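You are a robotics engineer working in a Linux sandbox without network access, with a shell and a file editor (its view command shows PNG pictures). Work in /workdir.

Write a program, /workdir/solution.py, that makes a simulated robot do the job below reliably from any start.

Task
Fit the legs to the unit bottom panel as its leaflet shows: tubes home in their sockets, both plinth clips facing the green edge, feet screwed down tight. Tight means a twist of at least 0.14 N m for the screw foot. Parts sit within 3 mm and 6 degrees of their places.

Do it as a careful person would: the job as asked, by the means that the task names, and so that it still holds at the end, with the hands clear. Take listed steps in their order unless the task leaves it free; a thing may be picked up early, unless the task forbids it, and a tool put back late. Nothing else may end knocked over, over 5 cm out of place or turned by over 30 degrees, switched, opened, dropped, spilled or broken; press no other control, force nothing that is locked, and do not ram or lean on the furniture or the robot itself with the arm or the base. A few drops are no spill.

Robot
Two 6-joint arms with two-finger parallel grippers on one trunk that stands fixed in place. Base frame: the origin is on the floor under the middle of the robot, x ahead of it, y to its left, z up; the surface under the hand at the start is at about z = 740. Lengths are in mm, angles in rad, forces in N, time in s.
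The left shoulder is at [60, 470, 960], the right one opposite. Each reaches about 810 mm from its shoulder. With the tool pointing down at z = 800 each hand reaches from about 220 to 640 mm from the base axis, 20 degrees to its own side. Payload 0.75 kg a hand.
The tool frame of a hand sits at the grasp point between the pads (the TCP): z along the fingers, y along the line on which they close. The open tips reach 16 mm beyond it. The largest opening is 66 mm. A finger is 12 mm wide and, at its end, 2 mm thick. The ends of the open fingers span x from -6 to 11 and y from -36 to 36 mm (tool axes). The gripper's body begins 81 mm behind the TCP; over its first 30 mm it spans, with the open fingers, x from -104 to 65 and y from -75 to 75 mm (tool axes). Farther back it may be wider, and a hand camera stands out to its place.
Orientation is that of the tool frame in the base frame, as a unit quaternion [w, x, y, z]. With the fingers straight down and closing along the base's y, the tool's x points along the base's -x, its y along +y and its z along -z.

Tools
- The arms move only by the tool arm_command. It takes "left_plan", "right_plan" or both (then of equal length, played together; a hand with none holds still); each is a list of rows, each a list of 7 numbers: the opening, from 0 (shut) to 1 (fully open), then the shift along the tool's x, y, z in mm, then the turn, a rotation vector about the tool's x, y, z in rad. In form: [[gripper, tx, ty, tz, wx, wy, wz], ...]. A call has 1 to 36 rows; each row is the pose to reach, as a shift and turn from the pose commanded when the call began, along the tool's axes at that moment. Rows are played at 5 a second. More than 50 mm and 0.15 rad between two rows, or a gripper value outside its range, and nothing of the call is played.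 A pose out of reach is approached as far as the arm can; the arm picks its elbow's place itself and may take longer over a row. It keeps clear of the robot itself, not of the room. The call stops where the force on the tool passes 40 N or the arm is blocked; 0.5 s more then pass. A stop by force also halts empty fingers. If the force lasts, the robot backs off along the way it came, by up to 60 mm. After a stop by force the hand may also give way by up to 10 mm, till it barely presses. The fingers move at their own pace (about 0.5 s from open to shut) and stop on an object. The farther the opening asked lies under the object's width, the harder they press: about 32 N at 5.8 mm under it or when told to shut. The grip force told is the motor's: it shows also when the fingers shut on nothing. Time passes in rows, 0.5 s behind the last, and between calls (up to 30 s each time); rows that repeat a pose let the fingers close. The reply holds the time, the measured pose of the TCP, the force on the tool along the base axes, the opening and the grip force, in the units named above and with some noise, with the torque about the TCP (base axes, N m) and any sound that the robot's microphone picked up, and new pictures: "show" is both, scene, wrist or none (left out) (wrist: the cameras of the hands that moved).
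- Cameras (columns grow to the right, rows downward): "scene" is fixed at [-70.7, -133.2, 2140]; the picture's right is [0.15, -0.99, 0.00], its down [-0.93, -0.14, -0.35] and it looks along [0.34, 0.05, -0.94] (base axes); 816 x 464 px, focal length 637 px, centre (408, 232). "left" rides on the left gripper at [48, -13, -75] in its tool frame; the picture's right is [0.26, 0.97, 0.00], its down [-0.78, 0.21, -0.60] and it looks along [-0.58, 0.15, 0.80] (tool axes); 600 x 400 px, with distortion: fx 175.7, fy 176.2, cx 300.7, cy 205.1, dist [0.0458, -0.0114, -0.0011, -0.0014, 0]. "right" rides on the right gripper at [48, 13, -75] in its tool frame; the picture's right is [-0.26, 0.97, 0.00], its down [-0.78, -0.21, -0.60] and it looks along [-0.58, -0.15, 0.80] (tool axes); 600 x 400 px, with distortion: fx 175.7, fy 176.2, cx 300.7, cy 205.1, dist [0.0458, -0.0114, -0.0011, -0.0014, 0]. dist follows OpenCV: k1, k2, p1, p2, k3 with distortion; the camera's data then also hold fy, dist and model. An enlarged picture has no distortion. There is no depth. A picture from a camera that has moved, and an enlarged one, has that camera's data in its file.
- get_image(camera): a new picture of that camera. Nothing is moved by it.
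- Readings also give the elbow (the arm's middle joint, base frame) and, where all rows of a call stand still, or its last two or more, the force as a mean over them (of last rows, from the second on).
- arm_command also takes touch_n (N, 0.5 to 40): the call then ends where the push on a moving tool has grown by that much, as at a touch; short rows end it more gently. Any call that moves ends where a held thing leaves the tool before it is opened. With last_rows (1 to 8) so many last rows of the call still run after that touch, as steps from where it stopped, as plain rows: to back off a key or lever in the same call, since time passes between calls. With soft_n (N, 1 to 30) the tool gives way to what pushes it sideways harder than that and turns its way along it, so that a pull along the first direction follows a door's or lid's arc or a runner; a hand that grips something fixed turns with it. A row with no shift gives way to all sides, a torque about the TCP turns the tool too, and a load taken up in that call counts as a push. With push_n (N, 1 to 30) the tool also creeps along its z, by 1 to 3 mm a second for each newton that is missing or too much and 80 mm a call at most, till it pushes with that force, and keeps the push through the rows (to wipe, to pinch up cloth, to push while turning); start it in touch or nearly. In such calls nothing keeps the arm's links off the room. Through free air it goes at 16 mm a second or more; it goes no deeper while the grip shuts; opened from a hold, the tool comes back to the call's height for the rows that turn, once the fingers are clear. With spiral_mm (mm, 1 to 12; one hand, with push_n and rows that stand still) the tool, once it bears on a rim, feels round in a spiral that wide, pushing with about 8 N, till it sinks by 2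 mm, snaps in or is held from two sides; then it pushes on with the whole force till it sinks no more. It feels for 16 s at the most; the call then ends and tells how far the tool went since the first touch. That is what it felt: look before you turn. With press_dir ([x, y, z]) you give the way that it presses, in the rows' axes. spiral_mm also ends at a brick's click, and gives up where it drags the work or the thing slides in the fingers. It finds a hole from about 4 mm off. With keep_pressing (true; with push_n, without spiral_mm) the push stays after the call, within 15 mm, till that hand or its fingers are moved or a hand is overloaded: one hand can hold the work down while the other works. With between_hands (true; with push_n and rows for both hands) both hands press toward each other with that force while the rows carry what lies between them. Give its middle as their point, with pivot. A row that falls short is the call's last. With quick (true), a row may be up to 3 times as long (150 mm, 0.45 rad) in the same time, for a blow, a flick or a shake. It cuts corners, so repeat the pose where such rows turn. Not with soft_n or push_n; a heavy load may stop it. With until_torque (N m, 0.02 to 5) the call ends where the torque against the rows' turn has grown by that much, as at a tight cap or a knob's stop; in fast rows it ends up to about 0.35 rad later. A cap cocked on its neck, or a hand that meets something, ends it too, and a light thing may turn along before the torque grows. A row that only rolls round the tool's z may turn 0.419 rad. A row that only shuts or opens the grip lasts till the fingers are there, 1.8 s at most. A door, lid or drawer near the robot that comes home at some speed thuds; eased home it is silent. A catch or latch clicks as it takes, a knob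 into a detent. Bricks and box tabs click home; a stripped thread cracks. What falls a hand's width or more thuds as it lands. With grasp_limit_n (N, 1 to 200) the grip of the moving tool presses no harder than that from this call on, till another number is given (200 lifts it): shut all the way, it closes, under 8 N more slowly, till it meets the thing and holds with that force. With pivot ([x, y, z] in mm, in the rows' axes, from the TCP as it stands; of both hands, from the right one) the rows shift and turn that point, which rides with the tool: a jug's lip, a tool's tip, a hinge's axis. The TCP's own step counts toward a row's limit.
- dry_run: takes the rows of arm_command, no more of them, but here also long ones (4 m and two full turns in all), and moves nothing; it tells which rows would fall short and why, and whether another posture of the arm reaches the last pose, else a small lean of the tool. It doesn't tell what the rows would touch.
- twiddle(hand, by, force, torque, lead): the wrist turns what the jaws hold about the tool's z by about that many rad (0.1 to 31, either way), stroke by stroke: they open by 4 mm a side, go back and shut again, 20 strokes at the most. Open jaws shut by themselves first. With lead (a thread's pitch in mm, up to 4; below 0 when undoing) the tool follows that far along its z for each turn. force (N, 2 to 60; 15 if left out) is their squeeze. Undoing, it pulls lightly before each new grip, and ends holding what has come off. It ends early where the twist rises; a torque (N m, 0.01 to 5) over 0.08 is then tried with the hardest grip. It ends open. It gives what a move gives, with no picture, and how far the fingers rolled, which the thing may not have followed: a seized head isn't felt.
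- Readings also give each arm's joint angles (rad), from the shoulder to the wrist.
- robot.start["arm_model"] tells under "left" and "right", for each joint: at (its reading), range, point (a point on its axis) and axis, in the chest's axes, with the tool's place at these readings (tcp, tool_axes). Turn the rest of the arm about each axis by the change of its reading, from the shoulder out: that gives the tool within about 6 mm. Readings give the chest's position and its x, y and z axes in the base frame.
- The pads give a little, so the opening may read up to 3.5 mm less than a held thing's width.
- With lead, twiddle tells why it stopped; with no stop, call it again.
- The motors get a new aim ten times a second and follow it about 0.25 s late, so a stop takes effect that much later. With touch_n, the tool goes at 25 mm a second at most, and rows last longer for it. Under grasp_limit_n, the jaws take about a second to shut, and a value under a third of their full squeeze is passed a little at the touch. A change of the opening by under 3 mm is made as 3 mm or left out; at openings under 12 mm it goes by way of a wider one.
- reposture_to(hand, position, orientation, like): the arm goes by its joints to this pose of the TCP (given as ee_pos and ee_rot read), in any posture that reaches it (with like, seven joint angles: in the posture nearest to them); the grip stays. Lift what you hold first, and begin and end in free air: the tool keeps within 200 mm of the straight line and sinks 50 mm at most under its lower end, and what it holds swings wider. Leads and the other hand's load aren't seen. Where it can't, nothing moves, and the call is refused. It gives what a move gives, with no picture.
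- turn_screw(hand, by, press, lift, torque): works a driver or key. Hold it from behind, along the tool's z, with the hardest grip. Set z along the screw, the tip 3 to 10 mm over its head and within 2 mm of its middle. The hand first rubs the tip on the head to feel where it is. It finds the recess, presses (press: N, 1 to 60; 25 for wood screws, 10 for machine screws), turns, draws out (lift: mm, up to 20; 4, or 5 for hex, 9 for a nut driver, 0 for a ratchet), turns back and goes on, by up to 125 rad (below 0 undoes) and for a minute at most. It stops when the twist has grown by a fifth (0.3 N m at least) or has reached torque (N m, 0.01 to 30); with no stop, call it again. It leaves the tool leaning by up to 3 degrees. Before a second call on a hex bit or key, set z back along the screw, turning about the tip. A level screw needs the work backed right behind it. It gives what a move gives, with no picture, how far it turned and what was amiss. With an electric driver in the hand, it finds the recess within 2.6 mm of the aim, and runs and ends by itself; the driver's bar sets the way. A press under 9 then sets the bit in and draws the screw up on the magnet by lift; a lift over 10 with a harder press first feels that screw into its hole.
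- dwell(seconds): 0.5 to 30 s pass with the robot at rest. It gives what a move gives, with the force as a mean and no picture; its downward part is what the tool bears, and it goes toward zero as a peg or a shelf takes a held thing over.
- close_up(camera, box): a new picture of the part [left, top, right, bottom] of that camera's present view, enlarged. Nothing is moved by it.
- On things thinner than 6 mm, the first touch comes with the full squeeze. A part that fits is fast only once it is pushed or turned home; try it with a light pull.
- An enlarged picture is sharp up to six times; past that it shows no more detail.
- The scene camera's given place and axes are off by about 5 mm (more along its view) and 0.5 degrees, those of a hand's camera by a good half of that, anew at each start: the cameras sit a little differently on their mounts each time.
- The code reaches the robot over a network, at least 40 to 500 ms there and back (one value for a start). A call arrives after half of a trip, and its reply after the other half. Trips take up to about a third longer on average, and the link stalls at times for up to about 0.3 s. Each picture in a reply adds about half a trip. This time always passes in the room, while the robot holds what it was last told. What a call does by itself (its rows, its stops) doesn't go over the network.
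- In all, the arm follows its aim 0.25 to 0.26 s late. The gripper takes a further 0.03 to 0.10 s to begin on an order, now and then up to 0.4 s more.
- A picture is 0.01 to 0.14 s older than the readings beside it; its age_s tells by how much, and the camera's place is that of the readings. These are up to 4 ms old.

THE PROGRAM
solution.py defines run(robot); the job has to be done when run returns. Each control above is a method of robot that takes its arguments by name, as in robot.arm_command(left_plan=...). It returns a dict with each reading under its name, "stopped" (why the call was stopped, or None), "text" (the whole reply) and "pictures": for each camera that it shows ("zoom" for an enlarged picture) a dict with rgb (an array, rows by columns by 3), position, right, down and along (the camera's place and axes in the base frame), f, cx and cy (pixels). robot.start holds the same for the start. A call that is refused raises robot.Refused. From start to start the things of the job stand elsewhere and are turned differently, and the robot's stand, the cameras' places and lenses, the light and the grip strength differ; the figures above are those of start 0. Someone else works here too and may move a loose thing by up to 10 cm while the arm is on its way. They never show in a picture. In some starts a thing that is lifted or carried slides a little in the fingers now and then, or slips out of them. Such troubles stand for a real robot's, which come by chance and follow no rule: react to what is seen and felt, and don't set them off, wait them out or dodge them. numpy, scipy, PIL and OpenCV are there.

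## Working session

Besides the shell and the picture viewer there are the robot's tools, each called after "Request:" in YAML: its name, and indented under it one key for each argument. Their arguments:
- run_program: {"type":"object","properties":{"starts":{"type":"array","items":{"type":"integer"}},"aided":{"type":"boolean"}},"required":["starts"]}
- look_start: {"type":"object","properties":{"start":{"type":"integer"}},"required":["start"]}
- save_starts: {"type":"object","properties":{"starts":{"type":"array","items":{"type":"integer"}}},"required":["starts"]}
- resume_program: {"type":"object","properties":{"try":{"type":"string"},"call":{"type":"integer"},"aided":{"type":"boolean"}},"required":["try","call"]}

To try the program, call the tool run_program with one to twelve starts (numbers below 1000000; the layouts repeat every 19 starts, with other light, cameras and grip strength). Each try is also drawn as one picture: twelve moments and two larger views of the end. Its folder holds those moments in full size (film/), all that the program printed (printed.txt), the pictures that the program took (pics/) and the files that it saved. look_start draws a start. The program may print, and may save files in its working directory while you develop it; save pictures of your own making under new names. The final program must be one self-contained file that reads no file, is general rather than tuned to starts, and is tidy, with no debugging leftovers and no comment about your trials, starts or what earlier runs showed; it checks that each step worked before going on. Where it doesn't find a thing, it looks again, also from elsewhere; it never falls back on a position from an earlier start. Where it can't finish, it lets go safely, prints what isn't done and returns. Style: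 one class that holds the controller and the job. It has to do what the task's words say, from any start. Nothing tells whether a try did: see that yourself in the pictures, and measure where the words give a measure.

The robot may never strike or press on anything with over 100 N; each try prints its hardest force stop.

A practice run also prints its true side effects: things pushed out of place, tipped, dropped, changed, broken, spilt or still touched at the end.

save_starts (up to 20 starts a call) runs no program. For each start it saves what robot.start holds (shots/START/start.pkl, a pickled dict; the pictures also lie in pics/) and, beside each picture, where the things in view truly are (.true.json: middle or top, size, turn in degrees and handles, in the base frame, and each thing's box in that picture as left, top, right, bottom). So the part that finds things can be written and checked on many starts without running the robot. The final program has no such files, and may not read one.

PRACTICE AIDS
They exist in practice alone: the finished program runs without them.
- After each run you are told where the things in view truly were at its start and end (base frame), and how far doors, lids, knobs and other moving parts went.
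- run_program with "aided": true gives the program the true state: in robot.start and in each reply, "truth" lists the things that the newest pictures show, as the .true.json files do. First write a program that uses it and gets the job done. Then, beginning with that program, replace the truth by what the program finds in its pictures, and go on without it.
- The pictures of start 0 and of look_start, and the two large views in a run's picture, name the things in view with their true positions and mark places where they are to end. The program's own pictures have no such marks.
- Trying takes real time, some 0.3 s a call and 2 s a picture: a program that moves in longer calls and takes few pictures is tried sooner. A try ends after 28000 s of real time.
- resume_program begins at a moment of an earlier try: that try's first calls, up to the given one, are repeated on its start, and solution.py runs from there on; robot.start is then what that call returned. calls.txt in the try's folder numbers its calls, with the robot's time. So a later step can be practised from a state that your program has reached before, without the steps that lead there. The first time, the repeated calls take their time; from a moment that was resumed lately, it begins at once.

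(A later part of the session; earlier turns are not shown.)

```bash
cd /workdir && cat src/10_geometry* src/20_shapes* src/30_vision*
```

```text
from types import SimpleNamespace as Record

import cv2
import numpy as np
from scipy.spatial import ConvexHull
from scipy.spatial.transform import Rotation

DEG = np.pi / 180
UP = np.array([0.0, 0.0, 1.0])


# ---------------------------------------------------------------- geometry

def pose(R=np.eye(3), p=(0, 0, 0)):
    T = np.eye(4)
    T[:3, :3], T[:3, 3] = R, p
    return T


def inverse(T):
    return pose(T[:3, :3].T, -T[:3, :3].T @ T[:3, 3])


def rot(vector):
    return cv2.Rodrigues(np.asarray(vector, float))[0]


def rotvec(R):
    return Rotation.from_matrix(R).as_rotvec()


def shift(x=0.0, y=0.0, z=0.0):
    return pose(p=(x, y, z))


def upright(p, yaw=0.0):
    return pose(rot(UP * yaw), p)


def step(twist):
    """The pose for a shift and a rotation vector."""
    return pose(rot(twist[3:]), twist[:3])


def twist_of(T):
    return np.r_[T[:3, 3], rotvec(T[:3, :3])]


def moved(T, points):
    return np.asarray(points, float) @ T[:3, :3].T + T[:3, 3]


def adjoint(T):
    """Carries small twists from the frame T into the frame that T is given in."""
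    R = T[:3, :3]
    return np.block([[R, np.cross(T[:3, 3], R.T).T], [np.zeros((3, 3)), R]])


def unit(v):
    return v / np.maximum(np.linalg.norm(v, axis=-1, keepdims=True), 1e-9)


def wrap(angle, period=2 * np.pi):
    return (angle + period / 2) % period - period / 2


def bearing(v):
    return np.arctan2(v[1], v[0])


def flat(angle):
    return np.array([np.cos(angle), np.sin(angle), 0.0])


def gap(a, b):
    """Level distance between two points."""
    return float(np.hypot(a[0] - b[0], a[1] - b[1]))


def attitude(heading, lean):
    """Tool axes with the jaws level and the fingers leaning from straight down toward a heading."""
    return rot(UP * heading) @ rot([0, np.pi - lean, 0])


def orthonormal(M):
    u, _, vt = np.linalg.svd(np.asarray(M, float))
    return u @ vt


def between(A, B, share):
    """The pose that share of the way from A to B."""
    turn = rotvec(A[:3, :3].T @ B[:3, :3])
    return pose(A[:3, :3] @ rot(turn * share), A[:3, 3] + (B[:3, 3] - A[:3, 3]) * share)


def apart(A, B):
    """Distance and angle between two poses."""
    d = twist_of(inverse(A) @ B)
    return np.linalg.norm(d[:3]), np.linalg.norm(d[3:])


# ---------------------------------------------------------------- shapes of the parts

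def polygon(radius, corners, middle=(0, 0)):
    a = np.arange(corners) * 2 * np.pi / corners
    return np.c_[np.cos(a), np.sin(a)] * radius + middle


def rectangle(x0, x1, y0, y1):
    return np.array([[x0, y0], [x1, y0], [x1, y1], [x0, y1]], float)


def sides(outline):
    """Outward normals and offsets of a convex outline that runs anticlockwise."""
    d = np.roll(outline, -1, 0) - outline
    n = unit(np.c_[d[:, 1], -d[:, 0]])
    return n, (n * outline).sum(1)


def prism(outline, z0, z1, top, side, mark=None, radius=None):
    """A convex upright solid with the tones of its faces; mark is (outline, tone) on its top."""
    n, offset = sides(outline)
    normals = np.vstack([np.c_[n, np.zeros(len(n))], -UP, UP])
    middle = np.r_[outline.mean(0), (z0 + z1) / 2]
    return Record(outline=outline, z0=z0, z1=z1, top=top, side=side, mark=mark, radius=radius,
                  normals=normals, offsets=np.r_[offset, -z0, z1], middle=middle,
                  bound=np.hypot(np.linalg.norm(outline - middle[:2], axis=1).max(), (z1 - z0) / 2))


def cylinder(radius, z0, z1, top, side, mark=None, middle=(0, 0)):
    return prism(polygon(radius, 32, middle), z0, z1, top, side, mark, radius)


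# A tone is what a face is expected to look like: (brightness, warmth of colour).
HOLE, BLACK, BLACK_TOP = (0.0, 0.0), (0.12, 0.0), (0.2, 0.0)
GREY, GREY_TOP = (0.27, 0.0), (0.52, 0.0)
WHITE, WHITE_TOP, GREEN = (0.66, 0.0), (1.0, 0.0), (0.4, 0.0)
WOOD, TABLE = (0.55, 0.35), (0.5, 0.15)

TABLE_Z, BOARD_Z, PANEL_Z = 740.0, 749.0, 767.0
SOCKETS = np.array([[-75.0, 105.0], [-75.0, -105.0], [75.0, 105.0], [75.0, -105.0]])  # green edge first
COLLAR_TOP, SOCKET_FLOOR = 30.0, 8.0  # over the panel's face
THREAD_START, THREAD_END, PITCH = 90.0, 78.0, 3.0  # where a foot's stem ends, over the panel's face
TUBE_LENGTH, TUBE_RADIUS, HEX_LENGTH = 96.0, 17.0, 22.0
FOOT_HEIGHT, FOOT_RADIUS, STEM_LENGTH = 44.0, 26.0, 30.0
CLIP_HEIGHT, RING_HEIGHT, RING_RADIUS, PLATE_FACE = 32.0, 19.0, 21.5, 34.4


def panel_shape():
    """Origin in the middle of the top face, x away from the green edge."""
    solids = [prism(rectangle(-125, 125, -150, 150), -18, 0, WHITE_TOP, (0.55, 0.2),
                    (rectangle(-126, -117, -150, 150), GREEN))]
    for x, y in SOCKETS:
        solids.append(prism(rectangle(x - 30, x + 30, y - 30, y + 30), 0, 8, BLACK_TOP, BLACK))
        solids.append(cylinder(23, 8, COLLAR_TOP, BLACK_TOP, BLACK, (polygon(17.5, 6, (x, y)), HOLE), (x, y)))
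    return solids


def tube_shape(with_hex=True):
    """Origin at the hexagonal end, with a corner of it along x."""
    end = (prism(polygon(17, 6), 0, HEX_LENGTH, BLACK, BLACK) if with_hex
           else cylinder(16, 0, HEX_LENGTH, BLACK, BLACK))
    return [end, cylinder(TUBE_RADIUS, HEX_LENGTH, TUBE_LENGTH, BLACK_TOP, BLACK, (polygon(11, 32), HOLE))]


def foot_shape():
    """Origin at the end of the stem."""
    return [cylinder(9.5, 0, STEM_LENGTH, BLACK, BLACK),
            cylinder(FOOT_RADIUS, STEM_LENGTH, FOOT_HEIGHT, GREY_TOP, GREY)]


def clip_shape():
    """Origin under the middle of the ring, x from the plate toward the ring's mouth."""
    solids = [prism(rectangle(-PLATE_FACE, 3.3 - PLATE_FACE, -25, 25), 0, CLIP_HEIGHT, WHITE_TOP, WHITE),
              prism(rectangle(3 - PLATE_FACE, -19, -7.6, 7.6), 0, RING_HEIGHT, WHITE_TOP, WHITE)]
    inner = np.linspace(48, 312, 14)
    outer = np.r_[39, inner[1:-1], 321]
    for k in range(13):
        piece = [flat(inner[k] * DEG) * 17.5, flat(outer[k] * DEG) * RING_RADIUS,
                 flat(outer[k + 1] * DEG) * RING_RADIUS, flat(inner[k + 1] * DEG) * 17.5]
        solids.append(prism(np.array(piece)[:, :2], 0, RING_HEIGHT, WHITE_TOP, WHITE))
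    return solids


def finger_shape(side):
    """A hull round one finger, with the origin in its pad."""
    corners = np.array([[k * x, side * y, z] for k in (-1, 1) for x, y, z in
                        [(7.5, -0.5, 17), (7.5, 3, 17), (19, -0.5, -36), (19, 20, -32), (30, -0.5, -54),
                         (30, 27, -54), (30, -0.5, -85), (30, 27, -85)]])
    planes = np.unique(ConvexHull(corners).equations.round(5), axis=0)
    return [Record(normals=planes[:, :3], offsets=-planes[:, 3], top=BLACK, side=BLACK, mark=None,
                   middle=np.array([0, side * 12, -40.0]), bound=62)]


FINGERS = {side: finger_shape(side) for side in (-1, 1)}
PANEL, TUBE, ROUND_TUBE, FOOT, CLIP = panel_shape(), tube_shape(), tube_shape(False), foot_shape(), clip_shape()
BOARD = [prism(rectangle(-150, 150, -420, 420), -9, 0, WOOD, WOOD),
         prism(rectangle(-48, 105, 192, 336), 0, 20, WOOD, WOOD),
         prism(rectangle(-87, 73, -345, -195), 0, 28, WOOD, WOOD)]
LEAFLET_LEAN = 28.7 * DEG
LEAFLET = [prism(rectangle(-1, 1, -208, 208), 0, 302, WHITE, WHITE)]
SURROUNDINGS = [prism(rectangle(-500, 1500, -1500, 1500), 0, TABLE_Z, TABLE, TABLE),
                prism(rectangle(-500, 180, -600, 600), 0, 810, BLACK, BLACK),
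                *(cylinder(115, 0, 1020, BLACK, BLACK, middle=(60, y)) for y in (-470, 470))]
SEATED_TUBES = [[cylinder(TUBE_RADIUS, COLLAR_TOP, SOCKET_FLOOR + TUBE_LENGTH, BLACK_TOP, BLACK,
                          (polygon(11, 32, at), HOLE), at)] for at in SOCKETS]


def cast(things, eye, rays):
    """Distance, tone and number of the first of the (shape, pose) things that each ray meets."""
    depth = np.full(len(rays), np.inf)
    tone = np.tile(WOOD, (len(rays), 1))
    owner = np.full(len(rays), -1)
    for number, (shape, T) in enumerate(things):
        origin, d = moved(inverse(T), eye), rays @ T[:3, :3]
        for s in shape:
            to = s.middle - origin
            along = d @ to
            near = np.flatnonzero((to @ to - along ** 2 < s.bound ** 2) & (along > -s.bound))
            if not len(near):
                continue
            slope = d[near] @ s.normals.T
            t = (s.offsets - s.normals @ origin) / np.where(np.abs(slope) < 1e-9, 1e-9, slope)
            entering = np.where(slope <= -1e-9, t, -np.inf)
            first, face = entering.max(1), entering.argmax(1)
            hit = (first < np.where(slope > -1e-9, t, np.inf).min(1)) & (first > 0) & (first < depth[near])
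            k, on_top = near[hit], face[hit] == len(s.normals) - 1
            depth[k], owner[k] = first[hit], number
            tone[k] = np.where(on_top[:, None], s.top, s.side)
            if s.mark is not None:
                n, offset = sides(s.mark[0])
                spot = (origin + d[k] * depth[k, None])[:, :2]
                tone[k[on_top & (spot @ n.T < offset).all(1)]] = s.mark[1]
    return depth, tone, owner


def edge_points(shape, eye, spacing):
    """Points and directions along all creases, marks and contours of a shape seen from eye."""
    lines = []
    for s in shape:
        rings = [(s.outline, s.z0), (s.outline, s.z1)] + ([(s.mark[0], s.z1)] if s.mark is not None else [])
        for outline, z in rings:
            a = np.c_[outline, np.full(len(outline), z)]
            lines.append(np.stack([a, np.roll(a, -1, 0)], 1))
        posts = s.outline
        if s.radius:
            to = eye[:2] - s.middle[:2]
            half = np.arccos(min(1.0, s.radius / max(np.linalg.norm(to), 1e-6)))
            posts = np.array([s.middle[:2] + s.radius * flat(bearing(to) + k * half)[:2] for k in (-1, 1)])
        lines.append(np.stack([np.c_[posts, np.full(len(posts), z)] for z in (s.z0, s.z1)], 1))
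    lines = np.concatenate(lines)
    d = lines[:, 1] - lines[:, 0]
    count = np.maximum(1, np.round(np.linalg.norm(d, axis=1) / spacing)).astype(int)
    k = np.repeat(np.arange(len(lines)), count)
    share = (np.arange(len(k)) - np.repeat(np.cumsum(count) - count, count) + 0.5) / count[k]
    return lines[k, 0] + d[k] * share[:, None], unit(d[k])


# ---------------------------------------------------------------- pictures

def make_view(picture, T=None):
    """A picture with its lens, its pose, and its brightness and warmth as two channels."""
    rgb = picture["rgb"].astype(np.float32) / 255
    light = cv2.GaussianBlur(rgb.mean(2), (0, 0), 0.6)
    soft = cv2.GaussianBlur(rgb, (0, 0), 0.9)
    warmth = (soft[..., 0] - soft[..., 2]) / (soft[..., 0] + soft[..., 2] + 0.25)
    told = pose(orthonormal(np.array([picture[k] for k in ("right", "down", "along")]).T), picture["position"])
    return Record(rgb=rgb, tones=np.dstack([light, warmth]), told=told, T=told if T is None else T,
                  f=np.array([picture["f"], picture.get("fy", picture["f"])]),
                  centre=np.array([picture["cx"], picture["cy"]]), dist=np.array(picture["dist"]) if "dist" in picture else None,
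                  size=np.array(rgb.shape[1::-1]), screens=[])


def project(view, points):
    """Pixels of points given in the base frame."""
    p = (points - view.T[:3, 3]) @ view.T[:3, :3]
    xy = p[..., :2] / np.maximum(p[..., 2:], 1e-2)
    if view.dist is not None:
        k1, k2, p1, p2, k3 = view.dist
        x, y = xy[..., 0], xy[..., 1]
        r2 = np.minimum(x * x + y * y, 4.6)
        gain = 1 + r2 * (k1 + r2 * (k2 + r2 * k3))
        xy = np.stack([x * gain + 2 * p1 * x * y + p2 * (r2 + 2 * x * x),
                       y * gain + 2 * p2 * x * y + p1 * (r2 + 2 * y * y)], -1)
    return xy * view.f + view.centre - 0.5


def in_picture(view, pixels, margin=3):
    return ((pixels > margin) & (pixels < view.size - 1 - margin)).all(-1)


def sample(image, pixels):
    """The image's values at pixels, an array of shape (rows, columns, 2)."""
    pixels = np.clip(pixels, -1e4, 1e4).astype(np.float32)
    return cv2.remap(image, pixels, None, cv2.INTER_LINEAR, borderMode=cv2.BORDER_REPLICATE)


def visible_edges(view, shape, T, others=(), spacing=3.0, margin=3):
    """The edges of a shape that show in a view: points (own frame), the directions across them
    and the step in tone that is expected along those directions."""
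    eye = view.T[:3, 3]
    local, along = edge_points(shape, moved(inverse(T), eye), spacing)
    points, along = moved(T, local), along @ T[:3, :3].T
    across = np.cross(along, unit(points - eye))
    keep = in_picture(view, project(view, points), margin) & (np.linalg.norm(across, axis=1) > 0.25)
    local, points, along, across = local[keep], points[keep], along[keep], unit(across[keep])
    count = len(points)
    rays = unit(np.vstack([points + 0.4 * across, points - 0.4 * across]) - eye)
    depth, tone, owner = cast([(shape, T), *others], eye, rays)
    distance = np.linalg.norm(points - eye, axis=1)
    nearer = np.where(depth[:count] < depth[count:], owner[:count], owner[count:])
    change = tone[:count] - tone[count:]
    keep = ((nearer == 0) | (owner[:count] == 0) | (owner[count:] == 0)) & (np.abs(change).sum(1) > 0.05)
    keep &= np.abs(np.minimum(depth[:count], depth[count:]) - distance) < 6
    keep &= cast(view.screens, eye, rays[:count])[0] > distance
    R = T[:3, :3]
    return Record(points=local[keep], along=along[keep] @ R, across=across[keep] @ R, change=change[keep])


def edge_frames(view, edges, T):
    """Pixels of the edge points, and the normals to the edges there."""
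    points = moved(T, edges.points)
    pixels = project(view, points)
    along = unit(project(view, points + 0.2 * edges.along @ T[:3, :3].T) - pixels)
    normal = np.c_[-along[:, 1], along[:, 0]]
    side = ((project(view, points + 0.2 * edges.across @ T[:3, :3].T) - pixels) * normal).sum(1)
    return pixels, normal * np.where(side < 0, -1, 1)[:, None]


def match_edges(view, edges, T, reach):
    """For each edge point the best step of tone within reach pixels: where it is, the normal, its strength."""
    pixels, normal = edge_frames(view, edges, T)
    offsets = np.arange(-reach - 1.5, reach + 1.6, 0.5)
    line = pixels[:, None] + normal[:, None] * offsets[:, None]
    along = np.c_[-normal[:, 1], normal[:, 0]][:, None]
    profile = sum(sample(view.tones, line + k * along) for k in (-1.5, 0, 1.5)) / 3
    slope = profile[:, 4:] - profile[:, :-4]
    response = (slope * unit(edges.change)[:, None]).sum(2)
    offsets = offsets[2:-2]
    peak = (response[:, 1:-1] >= response[:, :-2]) & (response[:, 1:-1] > response[:, 2:])
    strength = response[:, 1:-1] / (0.15 + np.minimum(profile[:, 5:-1, 0], profile[:, 1:-5, 0]))
    merit = np.where(peak, np.minimum(strength, 0.5) * (1 - 0.5 * (offsets[1:-1] / reach) ** 2), 0)
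    best, rows = merit.argmax(1), np.arange(len(pixels))
    a, b, c = (response[rows, best + k] for k in range(3))
    found = offsets[best + 1] + 0.25 * np.clip((c - a) / np.maximum(2 * b - a - c, 1e-6), -1, 1)
    strength = np.where(merit[rows, best] > 0, strength[rows, best], 0)
    return pixels + normal * found[:, None], normal, strength


def fit(views, shape, T, prior, others=(), reach=(8, 4, 2), spacing=3.0, start=None):
    """Fits a shape's edges to pictures. T is the expected pose and prior the covariance (or the six
    deviations) of a twist in its frame. Gives the pose, the pictures' information about such a twist,
    the number of edge points in view and the share of them that was found."""
    prior = np.asarray(prior, float)
    stiffness = np.linalg.inv(np.diag(prior ** 2) if prior.ndim == 1 else prior)
    now = T if start is None else start
    information, seen, share = np.zeros((6, 6)), 0, 0.0
    sharpest = max(view.f[0] for view in views)
    for pixels in reach:
        sets = []
        for view in views:
            edges = visible_edges(view, shape, now, others, spacing)
            if len(edges.points):
                own = max(2.0, round(pixels * view.f[0] / sharpest))
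                sets.append((view, edges, own, *match_edges(view, edges, now, own)))
        if not sets:
            return Record(T=T, information=np.zeros((6, 6)), seen=0, share=0.0)
        for narrowing in (1.0, 0.6, 0.4, 0.3):
            information, pull, found, wanted = np.zeros((6, 6)), np.zeros(6), 0.0, 0.0
            for view, edges, own, target, normal, strength in sets:
                at = project(view, moved(now, edges.points))
                miss = ((target - at) * normal).sum(1)
                J = np.stack([((project(view, moved(now @ step(d), edges.points)) - at) * normal).sum(1) / d.sum()
                              for d in np.diag([0.02] * 3 + [2e-4] * 3)], 1)
                width = max(0.7, own * narrowing)
                trust = np.minimum(1, np.linalg.norm(edges.change, axis=1) / 0.25)
                weight = trust * np.clip(strength / 0.15, 0, 1) ** 2 / (1 + (miss / width) ** 2) ** 2
                weight /= (0.8 + 0.2 * own) ** 2
                information += J.T @ (J * weight[:, None])
                pull += J.T @ (weight * miss)
                found += (trust * ((strength > 0.06) & (np.abs(miss) < 1.5))).sum()
                wanted += trust.sum()
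            now = now @ step(np.linalg.solve(information + stiffness, pull - stiffness @ twist_of(inverse(T) @ now)))
            seen, share = wanted, found / wanted
    return Record(T=now, information=information, seen=seen, share=share)


def agreement(view, edges, poses, blur):
    """How well the edges agree with a picture at each of many poses, from 0 to 1; blur in pixels."""
    if not len(edges.points):
        return np.zeros(len(poses))
    tones = cv2.GaussianBlur(view.tones, (0, 0), blur)
    poses = np.asarray(poses)
    R, p = poses[:, :3, :3].transpose(0, 2, 1), poses[:, None, :3, 3]
    points = edges.points @ R + p
    pixels = project(view, points)
    normal = unit(project(view, points + 0.2 * edges.across @ R) - pixels) * (1 + blur)
    a, b = sample(tones, pixels + normal), sample(tones, pixels - normal)
    strength = ((a - b) * unit(edges.change)).sum(2) / (0.15 + np.minimum(a[..., 0], b[..., 0]))
    trust = np.minimum(1, np.linalg.norm(edges.change, axis=1) / 0.25)
    return (np.tanh(strength / 0.5) * in_picture(view, pixels)) @ trust / trust.sum()
```

```bash
cd /workdir && cat src/35_search.py src/40_arm.py src/45_plan.py
```

```text
def pixel_owners(view, things, stride=4):
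    """For a coarse grid of pixels, the number of the thing that is seen there: -1 for none, -2 for a finger."""
    u, v = np.meshgrid(*(np.arange(0, n, stride) + stride / 2 for n in view.size))
    lens = np.array([[view.f[0], 0, view.centre[0]], [0, view.f[1], view.centre[1]], [0, 0, 1]])
    xy = cv2.undistortPoints(np.c_[u.ravel(), v.ravel()][:, None], lens, view.dist)[:, 0]
    rays = unit(np.c_[xy, np.ones(len(xy))]) @ view.T[:3, :3].T
    owner = cast(things + view.screens, view.T[:3, 3], rays)[2]
    return np.where(owner >= len(things), -2, owner).reshape(u.shape)


def full_size(view, coarse):
    return cv2.resize(coarse.astype(np.float32), tuple(int(n) for n in view.size))


def values_at(view, image, free, poses, points):
    """An image's values at points of a thing in many poses, and whether each of them is in plain sight."""
    world = points @ poses[:, :3, :3].transpose(0, 2, 1) + poses[:, None, :3, 3]
    pixels = project(view, world)
    both = np.dstack([image, free]).astype(np.float32)
    values = np.concatenate([sample(both, pixels[k:k + 30000]) for k in range(0, len(poses), 30000)])
    return values[..., 0], (values[..., 1] > 0.9) & in_picture(view, pixels)


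def grid_about(T, spans, strides):
    """Poses round T, shifted in x and y and turned about z."""
    x, y, yaw = (a.ravel() for a in np.meshgrid(*(np.arange(-(n // d), n // d + 1) * d for n, d in zip(spans, strides))))
    poses = np.tile(np.eye(4), (len(x), 1, 1))
    poses[:, :3, :3] = Rotation.from_rotvec(np.outer(yaw * DEG, UP)).as_matrix()
    poses[:, 0, 3], poses[:, 1, 3] = x, y
    return T @ poses


def border_pairs(outline, z, width, spacing):
    """Pairs of points just inside and just outside a level outline."""
    return np.array([[[*(a + (b - a) * s - k * width * n), z] for k in (1, -1)]
                     for a, b, n in zip(outline, np.roll(outline, -1, 0), sides(outline)[0])
                     for count in [max(1, round(np.linalg.norm(b - a) / spacing))]
                     for s in (np.arange(count) + 0.5) / count])


def best_match(views, images, poses, pairs):
    """The pose at which the images are most often higher at the first point of a pair than at the second,
    and the number of pairs that speak for it."""
    score = np.zeros(len(poses))
    for view, image in zip(views, images):
        free = full_size(view, pixel_owners(view, []) == -1)
        values, seen = values_at(view, image, free, poses, pairs.reshape(-1, 3))
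        score += (np.tanh(values[:, ::2] - values[:, 1::2]) * seen[:, ::2] * seen[:, 1::2]).sum(1)
    return poses[score.argmax()], score.max()


def log_colours(view, blur):
    """Brightness, blueness and redness as logarithms, so that their steps do not depend on the exposure."""
    r, g, b = np.log(cv2.GaussianBlur(view.rgb, (0, 0), blur) + 0.04).transpose(2, 0, 1)
    return (r + g + b) / 3, b - (r + g) / 2, r - g


def guess_panel(view):
    """Where four dark sockets on a white sheet are likeliest, and how likely, from 0 to 1."""
    pairs = np.vstack([border_pairs(rectangle(x - 29, x + 29, y - 29, y + 29), 6, 11, 60)[:, ::-1] for x, y in SOCKETS])
    image = [log_colours(view, 1.5)[0] / 1.2]
    T = best_match([view], image, grid_about(shift(450, 0, PANEL_Z), (220, 300, 90), (12, 12, 6)), pairs)[0]
    pairs = np.vstack([border_pairs(rectangle(x - 30, x + 30, y - 30, y + 30), 6, 6, 20)[:, ::-1] for x, y in SOCKETS])
    T, score = best_match([view], image, grid_about(T, (18, 18, 9), (3, 3, 1.5)), pairs)
    return T, score / len(pairs)


def green_edge_lead(view, panel):
    """How much greener the edge at the panel's -x is than the one at its +x, summed over what is in sight."""
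    free, lead = full_size(view, pixel_owners(view, []) == -1), 0.0
    pairs = np.array([[[-100, y, 0], [-121, y, 0]] for y in range(-60, 61, 10)], float)
    for sign in (1, -1):
        values, seen = values_at(view, log_colours(view, 0.7)[2], free, panel[None], pairs.reshape(-1, 3) * [sign, 1, 1])
        lead += sign * ((values[0, ::2] - values[0, 1::2] - 0.08) * seen[0, ::2] * seen[0, 1::2]).sum()
    return lead


def find_board(views, near):
    """The reddish board on the green table, with its two racks."""
    colours = [log_colours(view, 1.0) for view in views]
    reds, T = [c[2] / 0.12 for c in colours], shift(*near[:2], BOARD_Z)
    for spans, strides, width in (((120, 120, 20), (12, 12, 2), 12), ((12, 12, 2), (2, 2, 0.5), 4)):
        T = best_match(views, reds, grid_about(T, spans, strides), border_pairs(BOARD[0].outline, -4, width, 60))[0]
    racks = np.vstack([border_pairs(rack.outline, rack.z1, 5, 40) for rack in BOARD[1:]])
    return best_match(views, [c[0] / 0.3 for c in colours], np.array([T, T @ upright([0, 0, 0], np.pi)]), racks)[0]


def find_leaflet(views, board):
    """The white sheet that leans back behind the board."""
    images, T = [log_colours(view, 1.0)[0] / 0.4 for view in views], shift(board[0, 3] + 230, board[1, 3], TABLE_Z)
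    for spans, strides, width in (((84, 240, 27), (12, 16, 3), 12), ((15, 15, 3), (3, 3, 0.75), 4)):
        pairs = border_pairs(rectangle(0, 302, -210, 210), 0, width, 50)
        T = best_match(views, images, grid_about(T, spans, strides), moved(pose(rot([0, LEAFLET_LEAN - 90 * DEG, 0])), pairs))[0]
    return T @ pose(rot([0, LEAFLET_LEAN, 0]))


def search_images(view, known, cue):
    """Brightness and warmth, each with the pixels that no known thing hides, and where small spots stand out
    by a cue: the weights of brightness and blueness, and the greatest width in pixels."""
    free = cv2.erode(full_size(view, pixel_owners(view, known) == -1), np.ones((3, 3)))
    light, blue, _ = log_colours(view, 1.2)
    image = np.where(free > 0.9, cue[0] * light + cue[1] * blue, 9).astype(np.float32)
    spots = cv2.morphologyEx(image, cv2.MORPH_TOPHAT, np.ones((cue[2], cue[2]))).clip(0, 1) * (free > 0.9)
    return Record(tones=np.dstack([light, -1.6 * blue, free]), free=free, spots=cv2.GaussianBlur(spots, (0, 0), 6))


def support(view, tones, shape, poses):
    """For each of many like poses, how much of a shape's edges a picture bears out, and how much it shows."""
    T = poses[len(poses) // 2]
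    edges = visible_edges(Record(**{**vars(view), "screens": []}), shape, T, (), 7.0, -150)
    if len(edges.points) < 5:
        return np.zeros((2, len(poses)))
    pixels = project(view, edges.points @ poses[:, :3, :3].transpose(0, 2, 1) + poses[:, None, :3, 3])
    normal = 2 * edge_frames(view, edges, T)[1]
    a, b = sample(tones, pixels + normal), sample(tones, pixels - normal)
    seen = (np.minimum(a[..., 2], b[..., 2]) > 0.9) & in_picture(view, pixels)
    trust = np.minimum(1, np.linalg.norm(edges.change, axis=1) / 0.25)
    agreed = np.tanh(((a - b)[..., :2] * unit(edges.change)).sum(2) / 0.25)
    return np.array([agreed * seen, seen]) @ trust / trust.sum()


def nearness(view, points):
    """A weight for what a view tells about points, which falls with the size of its pixels there."""
    return np.minimum(1, 2.1 * view.f[0] / np.linalg.norm(points - view.T[:3, 3], axis=-1)) ** 3


def sweep(views, images, shape, spots, turns):
    """The best score and pose of a shape at each spot of a square grid, over some turns and all views."""
    side = round(len(spots) ** 0.5)
    best, poses = np.zeros(len(spots)), np.tile(np.eye(4), (len(spots), 1, 1))
    for turn in turns:
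        tried = np.tile(turn, (len(spots), 1, 1))
        tried[:, :3, 3] += spots
        total, weight = 0.0, 0.5
        for view, image in zip(views, images):
            agreed, seen = nearness(view, spots.mean(0)) * support(view, image.tones, shape, tried)
            total = total + (agreed + cv2.dilate(agreed.reshape(side, side), np.ones((3, 3))).ravel()) / 2
            weight = weight + seen
        better = total / weight > best
        best[better], poses[better] = (total / weight)[better], tried[better]
    return best, poses


def level_doubt(kind, T, mm, yaw, tilt=0.02):
    """The covariance, in its own frame, of a part that may be shifted and turned on what it lies on."""
    A = adjoint(inverse(T) @ shift(*moved(T, kind.middle)))
    return A @ np.diag([mm, mm, 1.5, tilt, tilt, yaw]) ** 2 @ A.T

# ---------------------------------------------------------------- an arm's kinematics

MOVING_JOINTS = [0, 1, 3, 4, 5, 6]
DROOP = np.array([0, 0.002, 0.0024, 0.02, 0.01, 0])  # rad for each N m of the arm's weight
FRICTION = np.array([0.0055, 0.013, 0.0095, 0.004, 0.005, 0.006])  # half of each joint's dead band, rad
JOINT_SETS = (np.arange(1, 64)[:, None] >> np.arange(6)) & 1


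def make_arm(start, name):
    """An arm's lengths and limits. Its angles are counted as the right arm counts them."""
    model = start["arm_model"][name]
    points = np.array(model["point"])[MOVING_JOINTS]
    sign = np.where([1, 0, 0, 1, 0, 1], np.sign(model["axis"][0][2]), 1.0)
    at = np.array(model["at"])[MOVING_JOINTS] * sign
    upper = points[2] - points[1]
    arm = Record(name=name, sign=sign, shoulder=points[1] + start["chest position"],
                 upper=np.linalg.norm(upper), bend=np.arctan2(upper @ flat(at[0]), upper[2]) - at[1],
                 fore=np.linalg.norm(points[4] - points[2]), hand=np.linalg.norm(model["tcp"] - points[4]),
                 limits=np.sort(np.array(model["range"])[MOVING_JOINTS] * sign[:, None], 1), q=at)
    arm.mount = inverse(chain(arm, at)[0]) @ make_view(start["pictures"][name]).told
    return arm


def chain(arm, q):
    """The tool's pose at these angles, and a point on each joint's axis with that axis."""
    R1 = rot(UP * q[0])
    elbow = arm.shoulder + arm.upper * R1 @ [np.sin(q[1] + arm.bend), 0, np.cos(q[1] + arm.bend)]
    R4 = R1 @ rot([0, q[1] + q[2], 0]) @ rot(UP * q[3])
    wrist = elbow + arm.fore * R4[:, 2]
    R6 = R4 @ rot([0, q[4], 0]) @ rot(UP * q[5])
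    return (pose(R6, wrist + arm.hand * R6[:, 2]), np.array([arm.shoulder, arm.shoulder, elbow, wrist, wrist, wrist]),
            np.array([UP, R1[:, 1], R1[:, 1], R4[:, 2], R4[:, 1], R6[:, 2]]))


def jacobian(arm, q, point):
    _, points, axes = chain(arm, q)
    return np.vstack([np.cross(axes, point - points).T, axes.T])


def angles_for(arm, T):
    """Joint angles for one or many tool poses, and the reach that is left over (mm)."""
    R = T[..., :3, :3]
    w = T[..., :3, 3] - arm.hand * R[..., 2] - arm.shoulder
    q1, span = np.arctan2(w[..., 1], w[..., 0]), np.linalg.norm(w, axis=-1)
    d = np.clip(span, 20, arm.upper + arm.fore - 0.01)
    rise = np.arctan2(np.hypot(w[..., 0], w[..., 1]), w[..., 2])
    upper = rise - np.arccos((arm.upper ** 2 + d ** 2 - arm.fore ** 2) / (2 * arm.upper * d))
    fore = rise + np.arccos((arm.fore ** 2 + d ** 2 - arm.upper ** 2) / (2 * arm.fore * d))
    c, s, cf, sf = np.cos(q1), np.sin(q1), np.cos(fore), np.sin(fore)
    rows = np.stack([np.stack([c * cf, s * cf, -sf], -1), np.stack([-s, c, 0 * c], -1),
                     np.stack([c * sf, s * sf, cf], -1)], -2)
    W = rows @ R
    q = [q1, upper - arm.bend, fore - upper + arm.bend, np.arctan2(W[..., 1, 2], W[..., 0, 2]),
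         np.arccos(np.clip(W[..., 2, 2], -1, 1)), np.arctan2(W[..., 2, 1], -W[..., 2, 0])]
    return np.stack(q, -1), arm.upper + arm.fore - span


def weight_torques(arm, q):
    """Roughly what the arm's own weight asks of each joint, in N m."""
    T, points, axes = chain(arm, q)
    masses = [(1.2, (points[1] + points[2]) / 2, 2), (1.2, (points[2] + points[4]) / 2, 3),
              (0.9, (points[4] + T[:3, 3]) / 2, 5)]
    return sum(kg * (np.cross(at - points, -0.0098 * UP) * axes).sum(1) * (np.arange(6) < carried)
               for kg, at, carried in masses)



# ---------------------------------------------------------------- room for the hand, and ways to hold a part

def bulk(shape, T=np.eye(4)):
    """The solids of a shape at a pose, as boxes and cylinders to keep clear of."""
    blocks = []
    for s in shape:
        low, high = np.r_[s.outline.min(0), s.z0], np.r_[s.outline.max(0), s.z1]
        blocks.append(Record(T=T @ shift(*(low + high) / 2), half=(high - low) / 2, radius=s.radius or 0.0))
    return blocks


def distances(block, points):
    """How far points are from a block; below 0 inside it."""
    d = np.abs((points - block.T[:3, 3]) @ block.T[:3, :3]) - block.half
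    return outside(outside(d[..., 0] + block.radius, d[..., 1] + block.radius) - block.radius, d[..., 2])


def outside(a, b):
    return np.hypot(np.maximum(a, 0), np.maximum(b, 0)) + np.minimum(np.maximum(a, b), 0)


def spaced(a, b, spacing):
    return np.linspace(a, b, int(np.ceil(np.max(np.abs(np.subtract(b, a))) / spacing)) + 1)


def loft(sections, spacing):
    """Points on the skin of a body that is given by its sections (z, x0, x1, y0, y1)."""
    levels = [sections[0]] + [s for a, b in zip(sections, sections[1:]) for s in spaced(a, b, spacing)[1:]]
    return np.array([[x, y, z] for k, (z, x0, x1, y0, y1) in enumerate(levels)
                     for x in spaced(x0, x1, spacing) for y in spaced(y0, y1, spacing)
                     if k == 0 or x in (x0, x1) or y in (y0, y1)])


def patch_of(points, needs, side=0):
    """Points that need so much room; those of a finger move to their side with the opening."""
    middle = (points.min(0) + points.max(0)) / 2
    return Record(points=points, needs=needs, side=side, middle=middle,
                  size=(np.linalg.norm(points - middle, axis=1) + needs).max())


def hand_skin(spacing, growth):
    """The fingers, rail, camera, bracket and wrist. The room needed grows with the distance from the tips."""
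    finger = loft([(16, -6, 6, 0, 3), (0, -10, 10, 0, 8), (-34, -19, 19, 0, 20), (-54, -30, 30, 0, 27)], spacing / 2)
    body = [(-81, -111, -30, 30, 75), (-62, -100, 35, 65, 36), (-95, -140, -104, -50, 35), (-135, -230, -40, 40, 40)]
    return ([patch_of(finger * [1, side, 1], 1.5 + growth * (16 - finger[:, 2]), side) for side in (-1, 1)]
            + [patch_of(loft([(z, x0, x1, -y, y) for z in (z0, z1)], spacing), 9.0) for z0, z1, x0, x1, y in body])


HAND = hand_skin(24.0, 0.07)


def room_left(skin, poses, blocks, opening=66.0):
    """For each pose and block, by how much the skin keeps clearer of it than it needs to (30 mm at most)."""
    room = np.full((len(poses), len(blocks)), 30.0)
    for patch in skin:
        origins = poses[:, :3, 3] + poses[:, :3, 1] * np.reshape(opening, (-1, 1)) * patch.side / 2
        middles = poses[:, :3, :3] @ patch.middle + origins
        for k, block in enumerate(blocks):
            near = np.flatnonzero(distances(block, middles) < patch.size + room[:, k])
            if len(near):
                points = patch.points @ poses[near, :3, :3].transpose(0, 2, 1) + origins[near, None]
                room[near, k] = np.minimum(room[near, k], (distances(block, points) - patch.needs).min(1))
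    return room


def strain(arm, poses):
    """A cost for how awkward each tool pose is for the arm; infinite where it is out of the question."""
    q, reach = angles_for(arm, poses)
    spare = np.minimum(q - arm.limits[:, 0], arm.limits[:, 1] - q).min(-1)
    lean = np.arccos(np.clip(-poses[..., 2, 2], -1, 1))
    possible = (reach > 15) & (spare > 6 * DEG) & (q[..., 4] > 16 * DEG) & (np.abs(q[..., 3]) < 125 * DEG)
    cost = (4 * np.exp(-np.maximum(reach - 15, 0) / 20) + 4 * np.exp((16 * DEG - q[..., 4]) / (10 * DEG))
            + 3 * np.exp(-np.maximum(spare, 0) / (10 * DEG)) + 3 * (lean / (45 * DEG)) ** 2
            + 0.15 * (q[..., 3] ** 2 + q[..., 5] ** 2))
    return np.where(possible & (lean < 62 * DEG), cost, np.inf)


def pose_costs(arm, poses, opening, blocks, rise):
    """The costs of tool poses with level jaws that are come to from so far straight above."""
    every, opening = poses.reshape(-1, 4, 4), np.broadcast_to(opening, poses.shape[:-2]).ravel()
    cost = np.full(len(every), np.inf)
    down = np.flatnonzero((every[:, 2, 2] < -0.45) & (np.abs(every[:, 2, 1]) < 0.3))
    cost[down] = np.maximum(strain(arm, every[down]), strain(arm, shift(z=rise) @ every[down]))
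    left = np.flatnonzero(np.isfinite(cost))
    if len(left):
        room = room_left(HAND, every[left], blocks, opening[left])
        cost[left] += np.where(room.min(1) > -2.5, (4 * np.exp(-room / 5) + 8 * np.maximum(-room, 0)).sum(1), np.inf)
    return cost.reshape(poses.shape[:-2])


def hold(at, heading, lean, depth, width):
    """A grasp (the tool's pose in the part's frame) with the pads' middle so far short of a point."""
    return Record(T=shift(*at) @ pose(attitude(heading * DEG, lean * DEG)) @ shift(z=-depth), lean=lean * DEG,
                  width=width)


def resting(R, corners):
    """The pose with these axes in which a part lies on z = 0 with its middle over the origin."""
    middle = R @ (corners.min(0) + corners.max(0)) / 2
    return pose(R, [-middle[0], -middle[1], -(corners @ R[2]).min()])


def make_kind(name, count, shape, hull, seat, stroke, spins, rests, holds):
    """A kind of part: it is fitted by a stroke down to a seat over the panel's face, looks alike at so many
    spins about its axis, and may lie about in the given turns. Holds that would touch it elsewhere are left out."""
    grasps, skin = np.array([h.T for h in holds]), hand_skin(6.0, 0.0)
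    room = [room_left(skin, grasps, bulk(hull), [h.width + play for h in holds]).min(1) for play in (5, LEAST_PLAY)]
    holds = [h for h, free in zip(holds, np.min(room, 0) > 0) if free]
    corners = np.array([[*xy, z] for s in hull for xy in s.outline[::len(s.outline) // 8 or 1]
                        for z in spaced(s.z0, s.z1, 30)])
    return Record(name=name, count=count, shape=shape, hull=hull, seat=seat, stroke=stroke, corners=corners,
                  middle=(corners.min(0) + corners.max(0)) / 2, holds=holds, grasps=np.array([h.T for h in holds]),
                  openings=np.array([h.width + LEAST_PLAY for h in holds]),
                  spins=np.array([upright([0, 0, 0], k * 2 * np.pi / spins) for k in range(spins)]),
                  rests=[resting(rot(np.multiply(turn, DEG)), corners) for turn in rests])


MOVE_COST = 14.0
LEAST_PLAY = 10.0  # by how much the jaws open wider than a part, in tight places
LEANS = [0, *(k * a for a in (10, 20, 30, 40, 50, 60, 75, 90, 105, 120, 130, 140) for k in (1, -1))]
TUBES = make_kind("tube", 4, TUBE, [cylinder(TUBE_RADIUS, 0, TUBE_LENGTH, BLACK, BLACK)], SOCKET_FLOOR, 22.0, 24,
                  [(0, 0, 0), (0, 90, 0), (0, 180, 0)],
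                  [hold((0, 0, z), 0, lean, 6, 34.0) for lean in LEANS
                   for z in ((74, 48) if abs(lean) < 70 else (48, 28, 12))])
CLIPS = make_kind("clip", 2, CLIP, CLIP[:2] + [cylinder(RING_RADIUS, 0, RING_HEIGHT, WHITE, WHITE)], COLLAR_TOP, 74.0, 1,
                  [(0, 0, 0), (0, -90, 0), (0, 166, 0)],
                  [hold((0, 0, 13), side + heading, lean, 8, 43.0) for side in (0, 180)
                   for heading in (0, -12, 12, -24, 24) for lean in LEANS]
                  + [hold((1.65 - PLATE_FACE, 0, 28), heading, lean, 10, 3.3) for heading in (90, -90)
                     for lean in LEANS[:7]])
FEET = make_kind("foot", 4, FOOT, FOOT, THREAD_START, 14.0, 24,
                 [(0, 0, 0), (0, 180, 0), (0, 90, 0), (0, 61, 0)],
                 [hold((0, 0, z), 0, lean, 8, 52.0) for lean in LEANS
                  for z in ((39, 42) if abs(lean) < 70 else (37,))])
TUBES.outline, CLIPS.outline, FEET.outline = ROUND_TUBE, CLIP, FOOT
TUBES.probes, CLIPS.probes, FEET.probes = (20, 60), (16, 36), (20, 42)
TUBES.cue, CLIPS.cue, FEET.cue = (-1.0, 0.0, 45), (1.0, 1.5, 11), (0.0, 4.0, 55)
TUBES.yaws = [[0], range(0, 180, 12)]
CLIPS.yaws = [range(0, 360, 15)] * 3
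FEET.yaws = [[0], [0], range(0, 360, 20), range(0, 360, 20)]
SURE_MATCH, FAIR_MATCH = 0.55, 0.35
```

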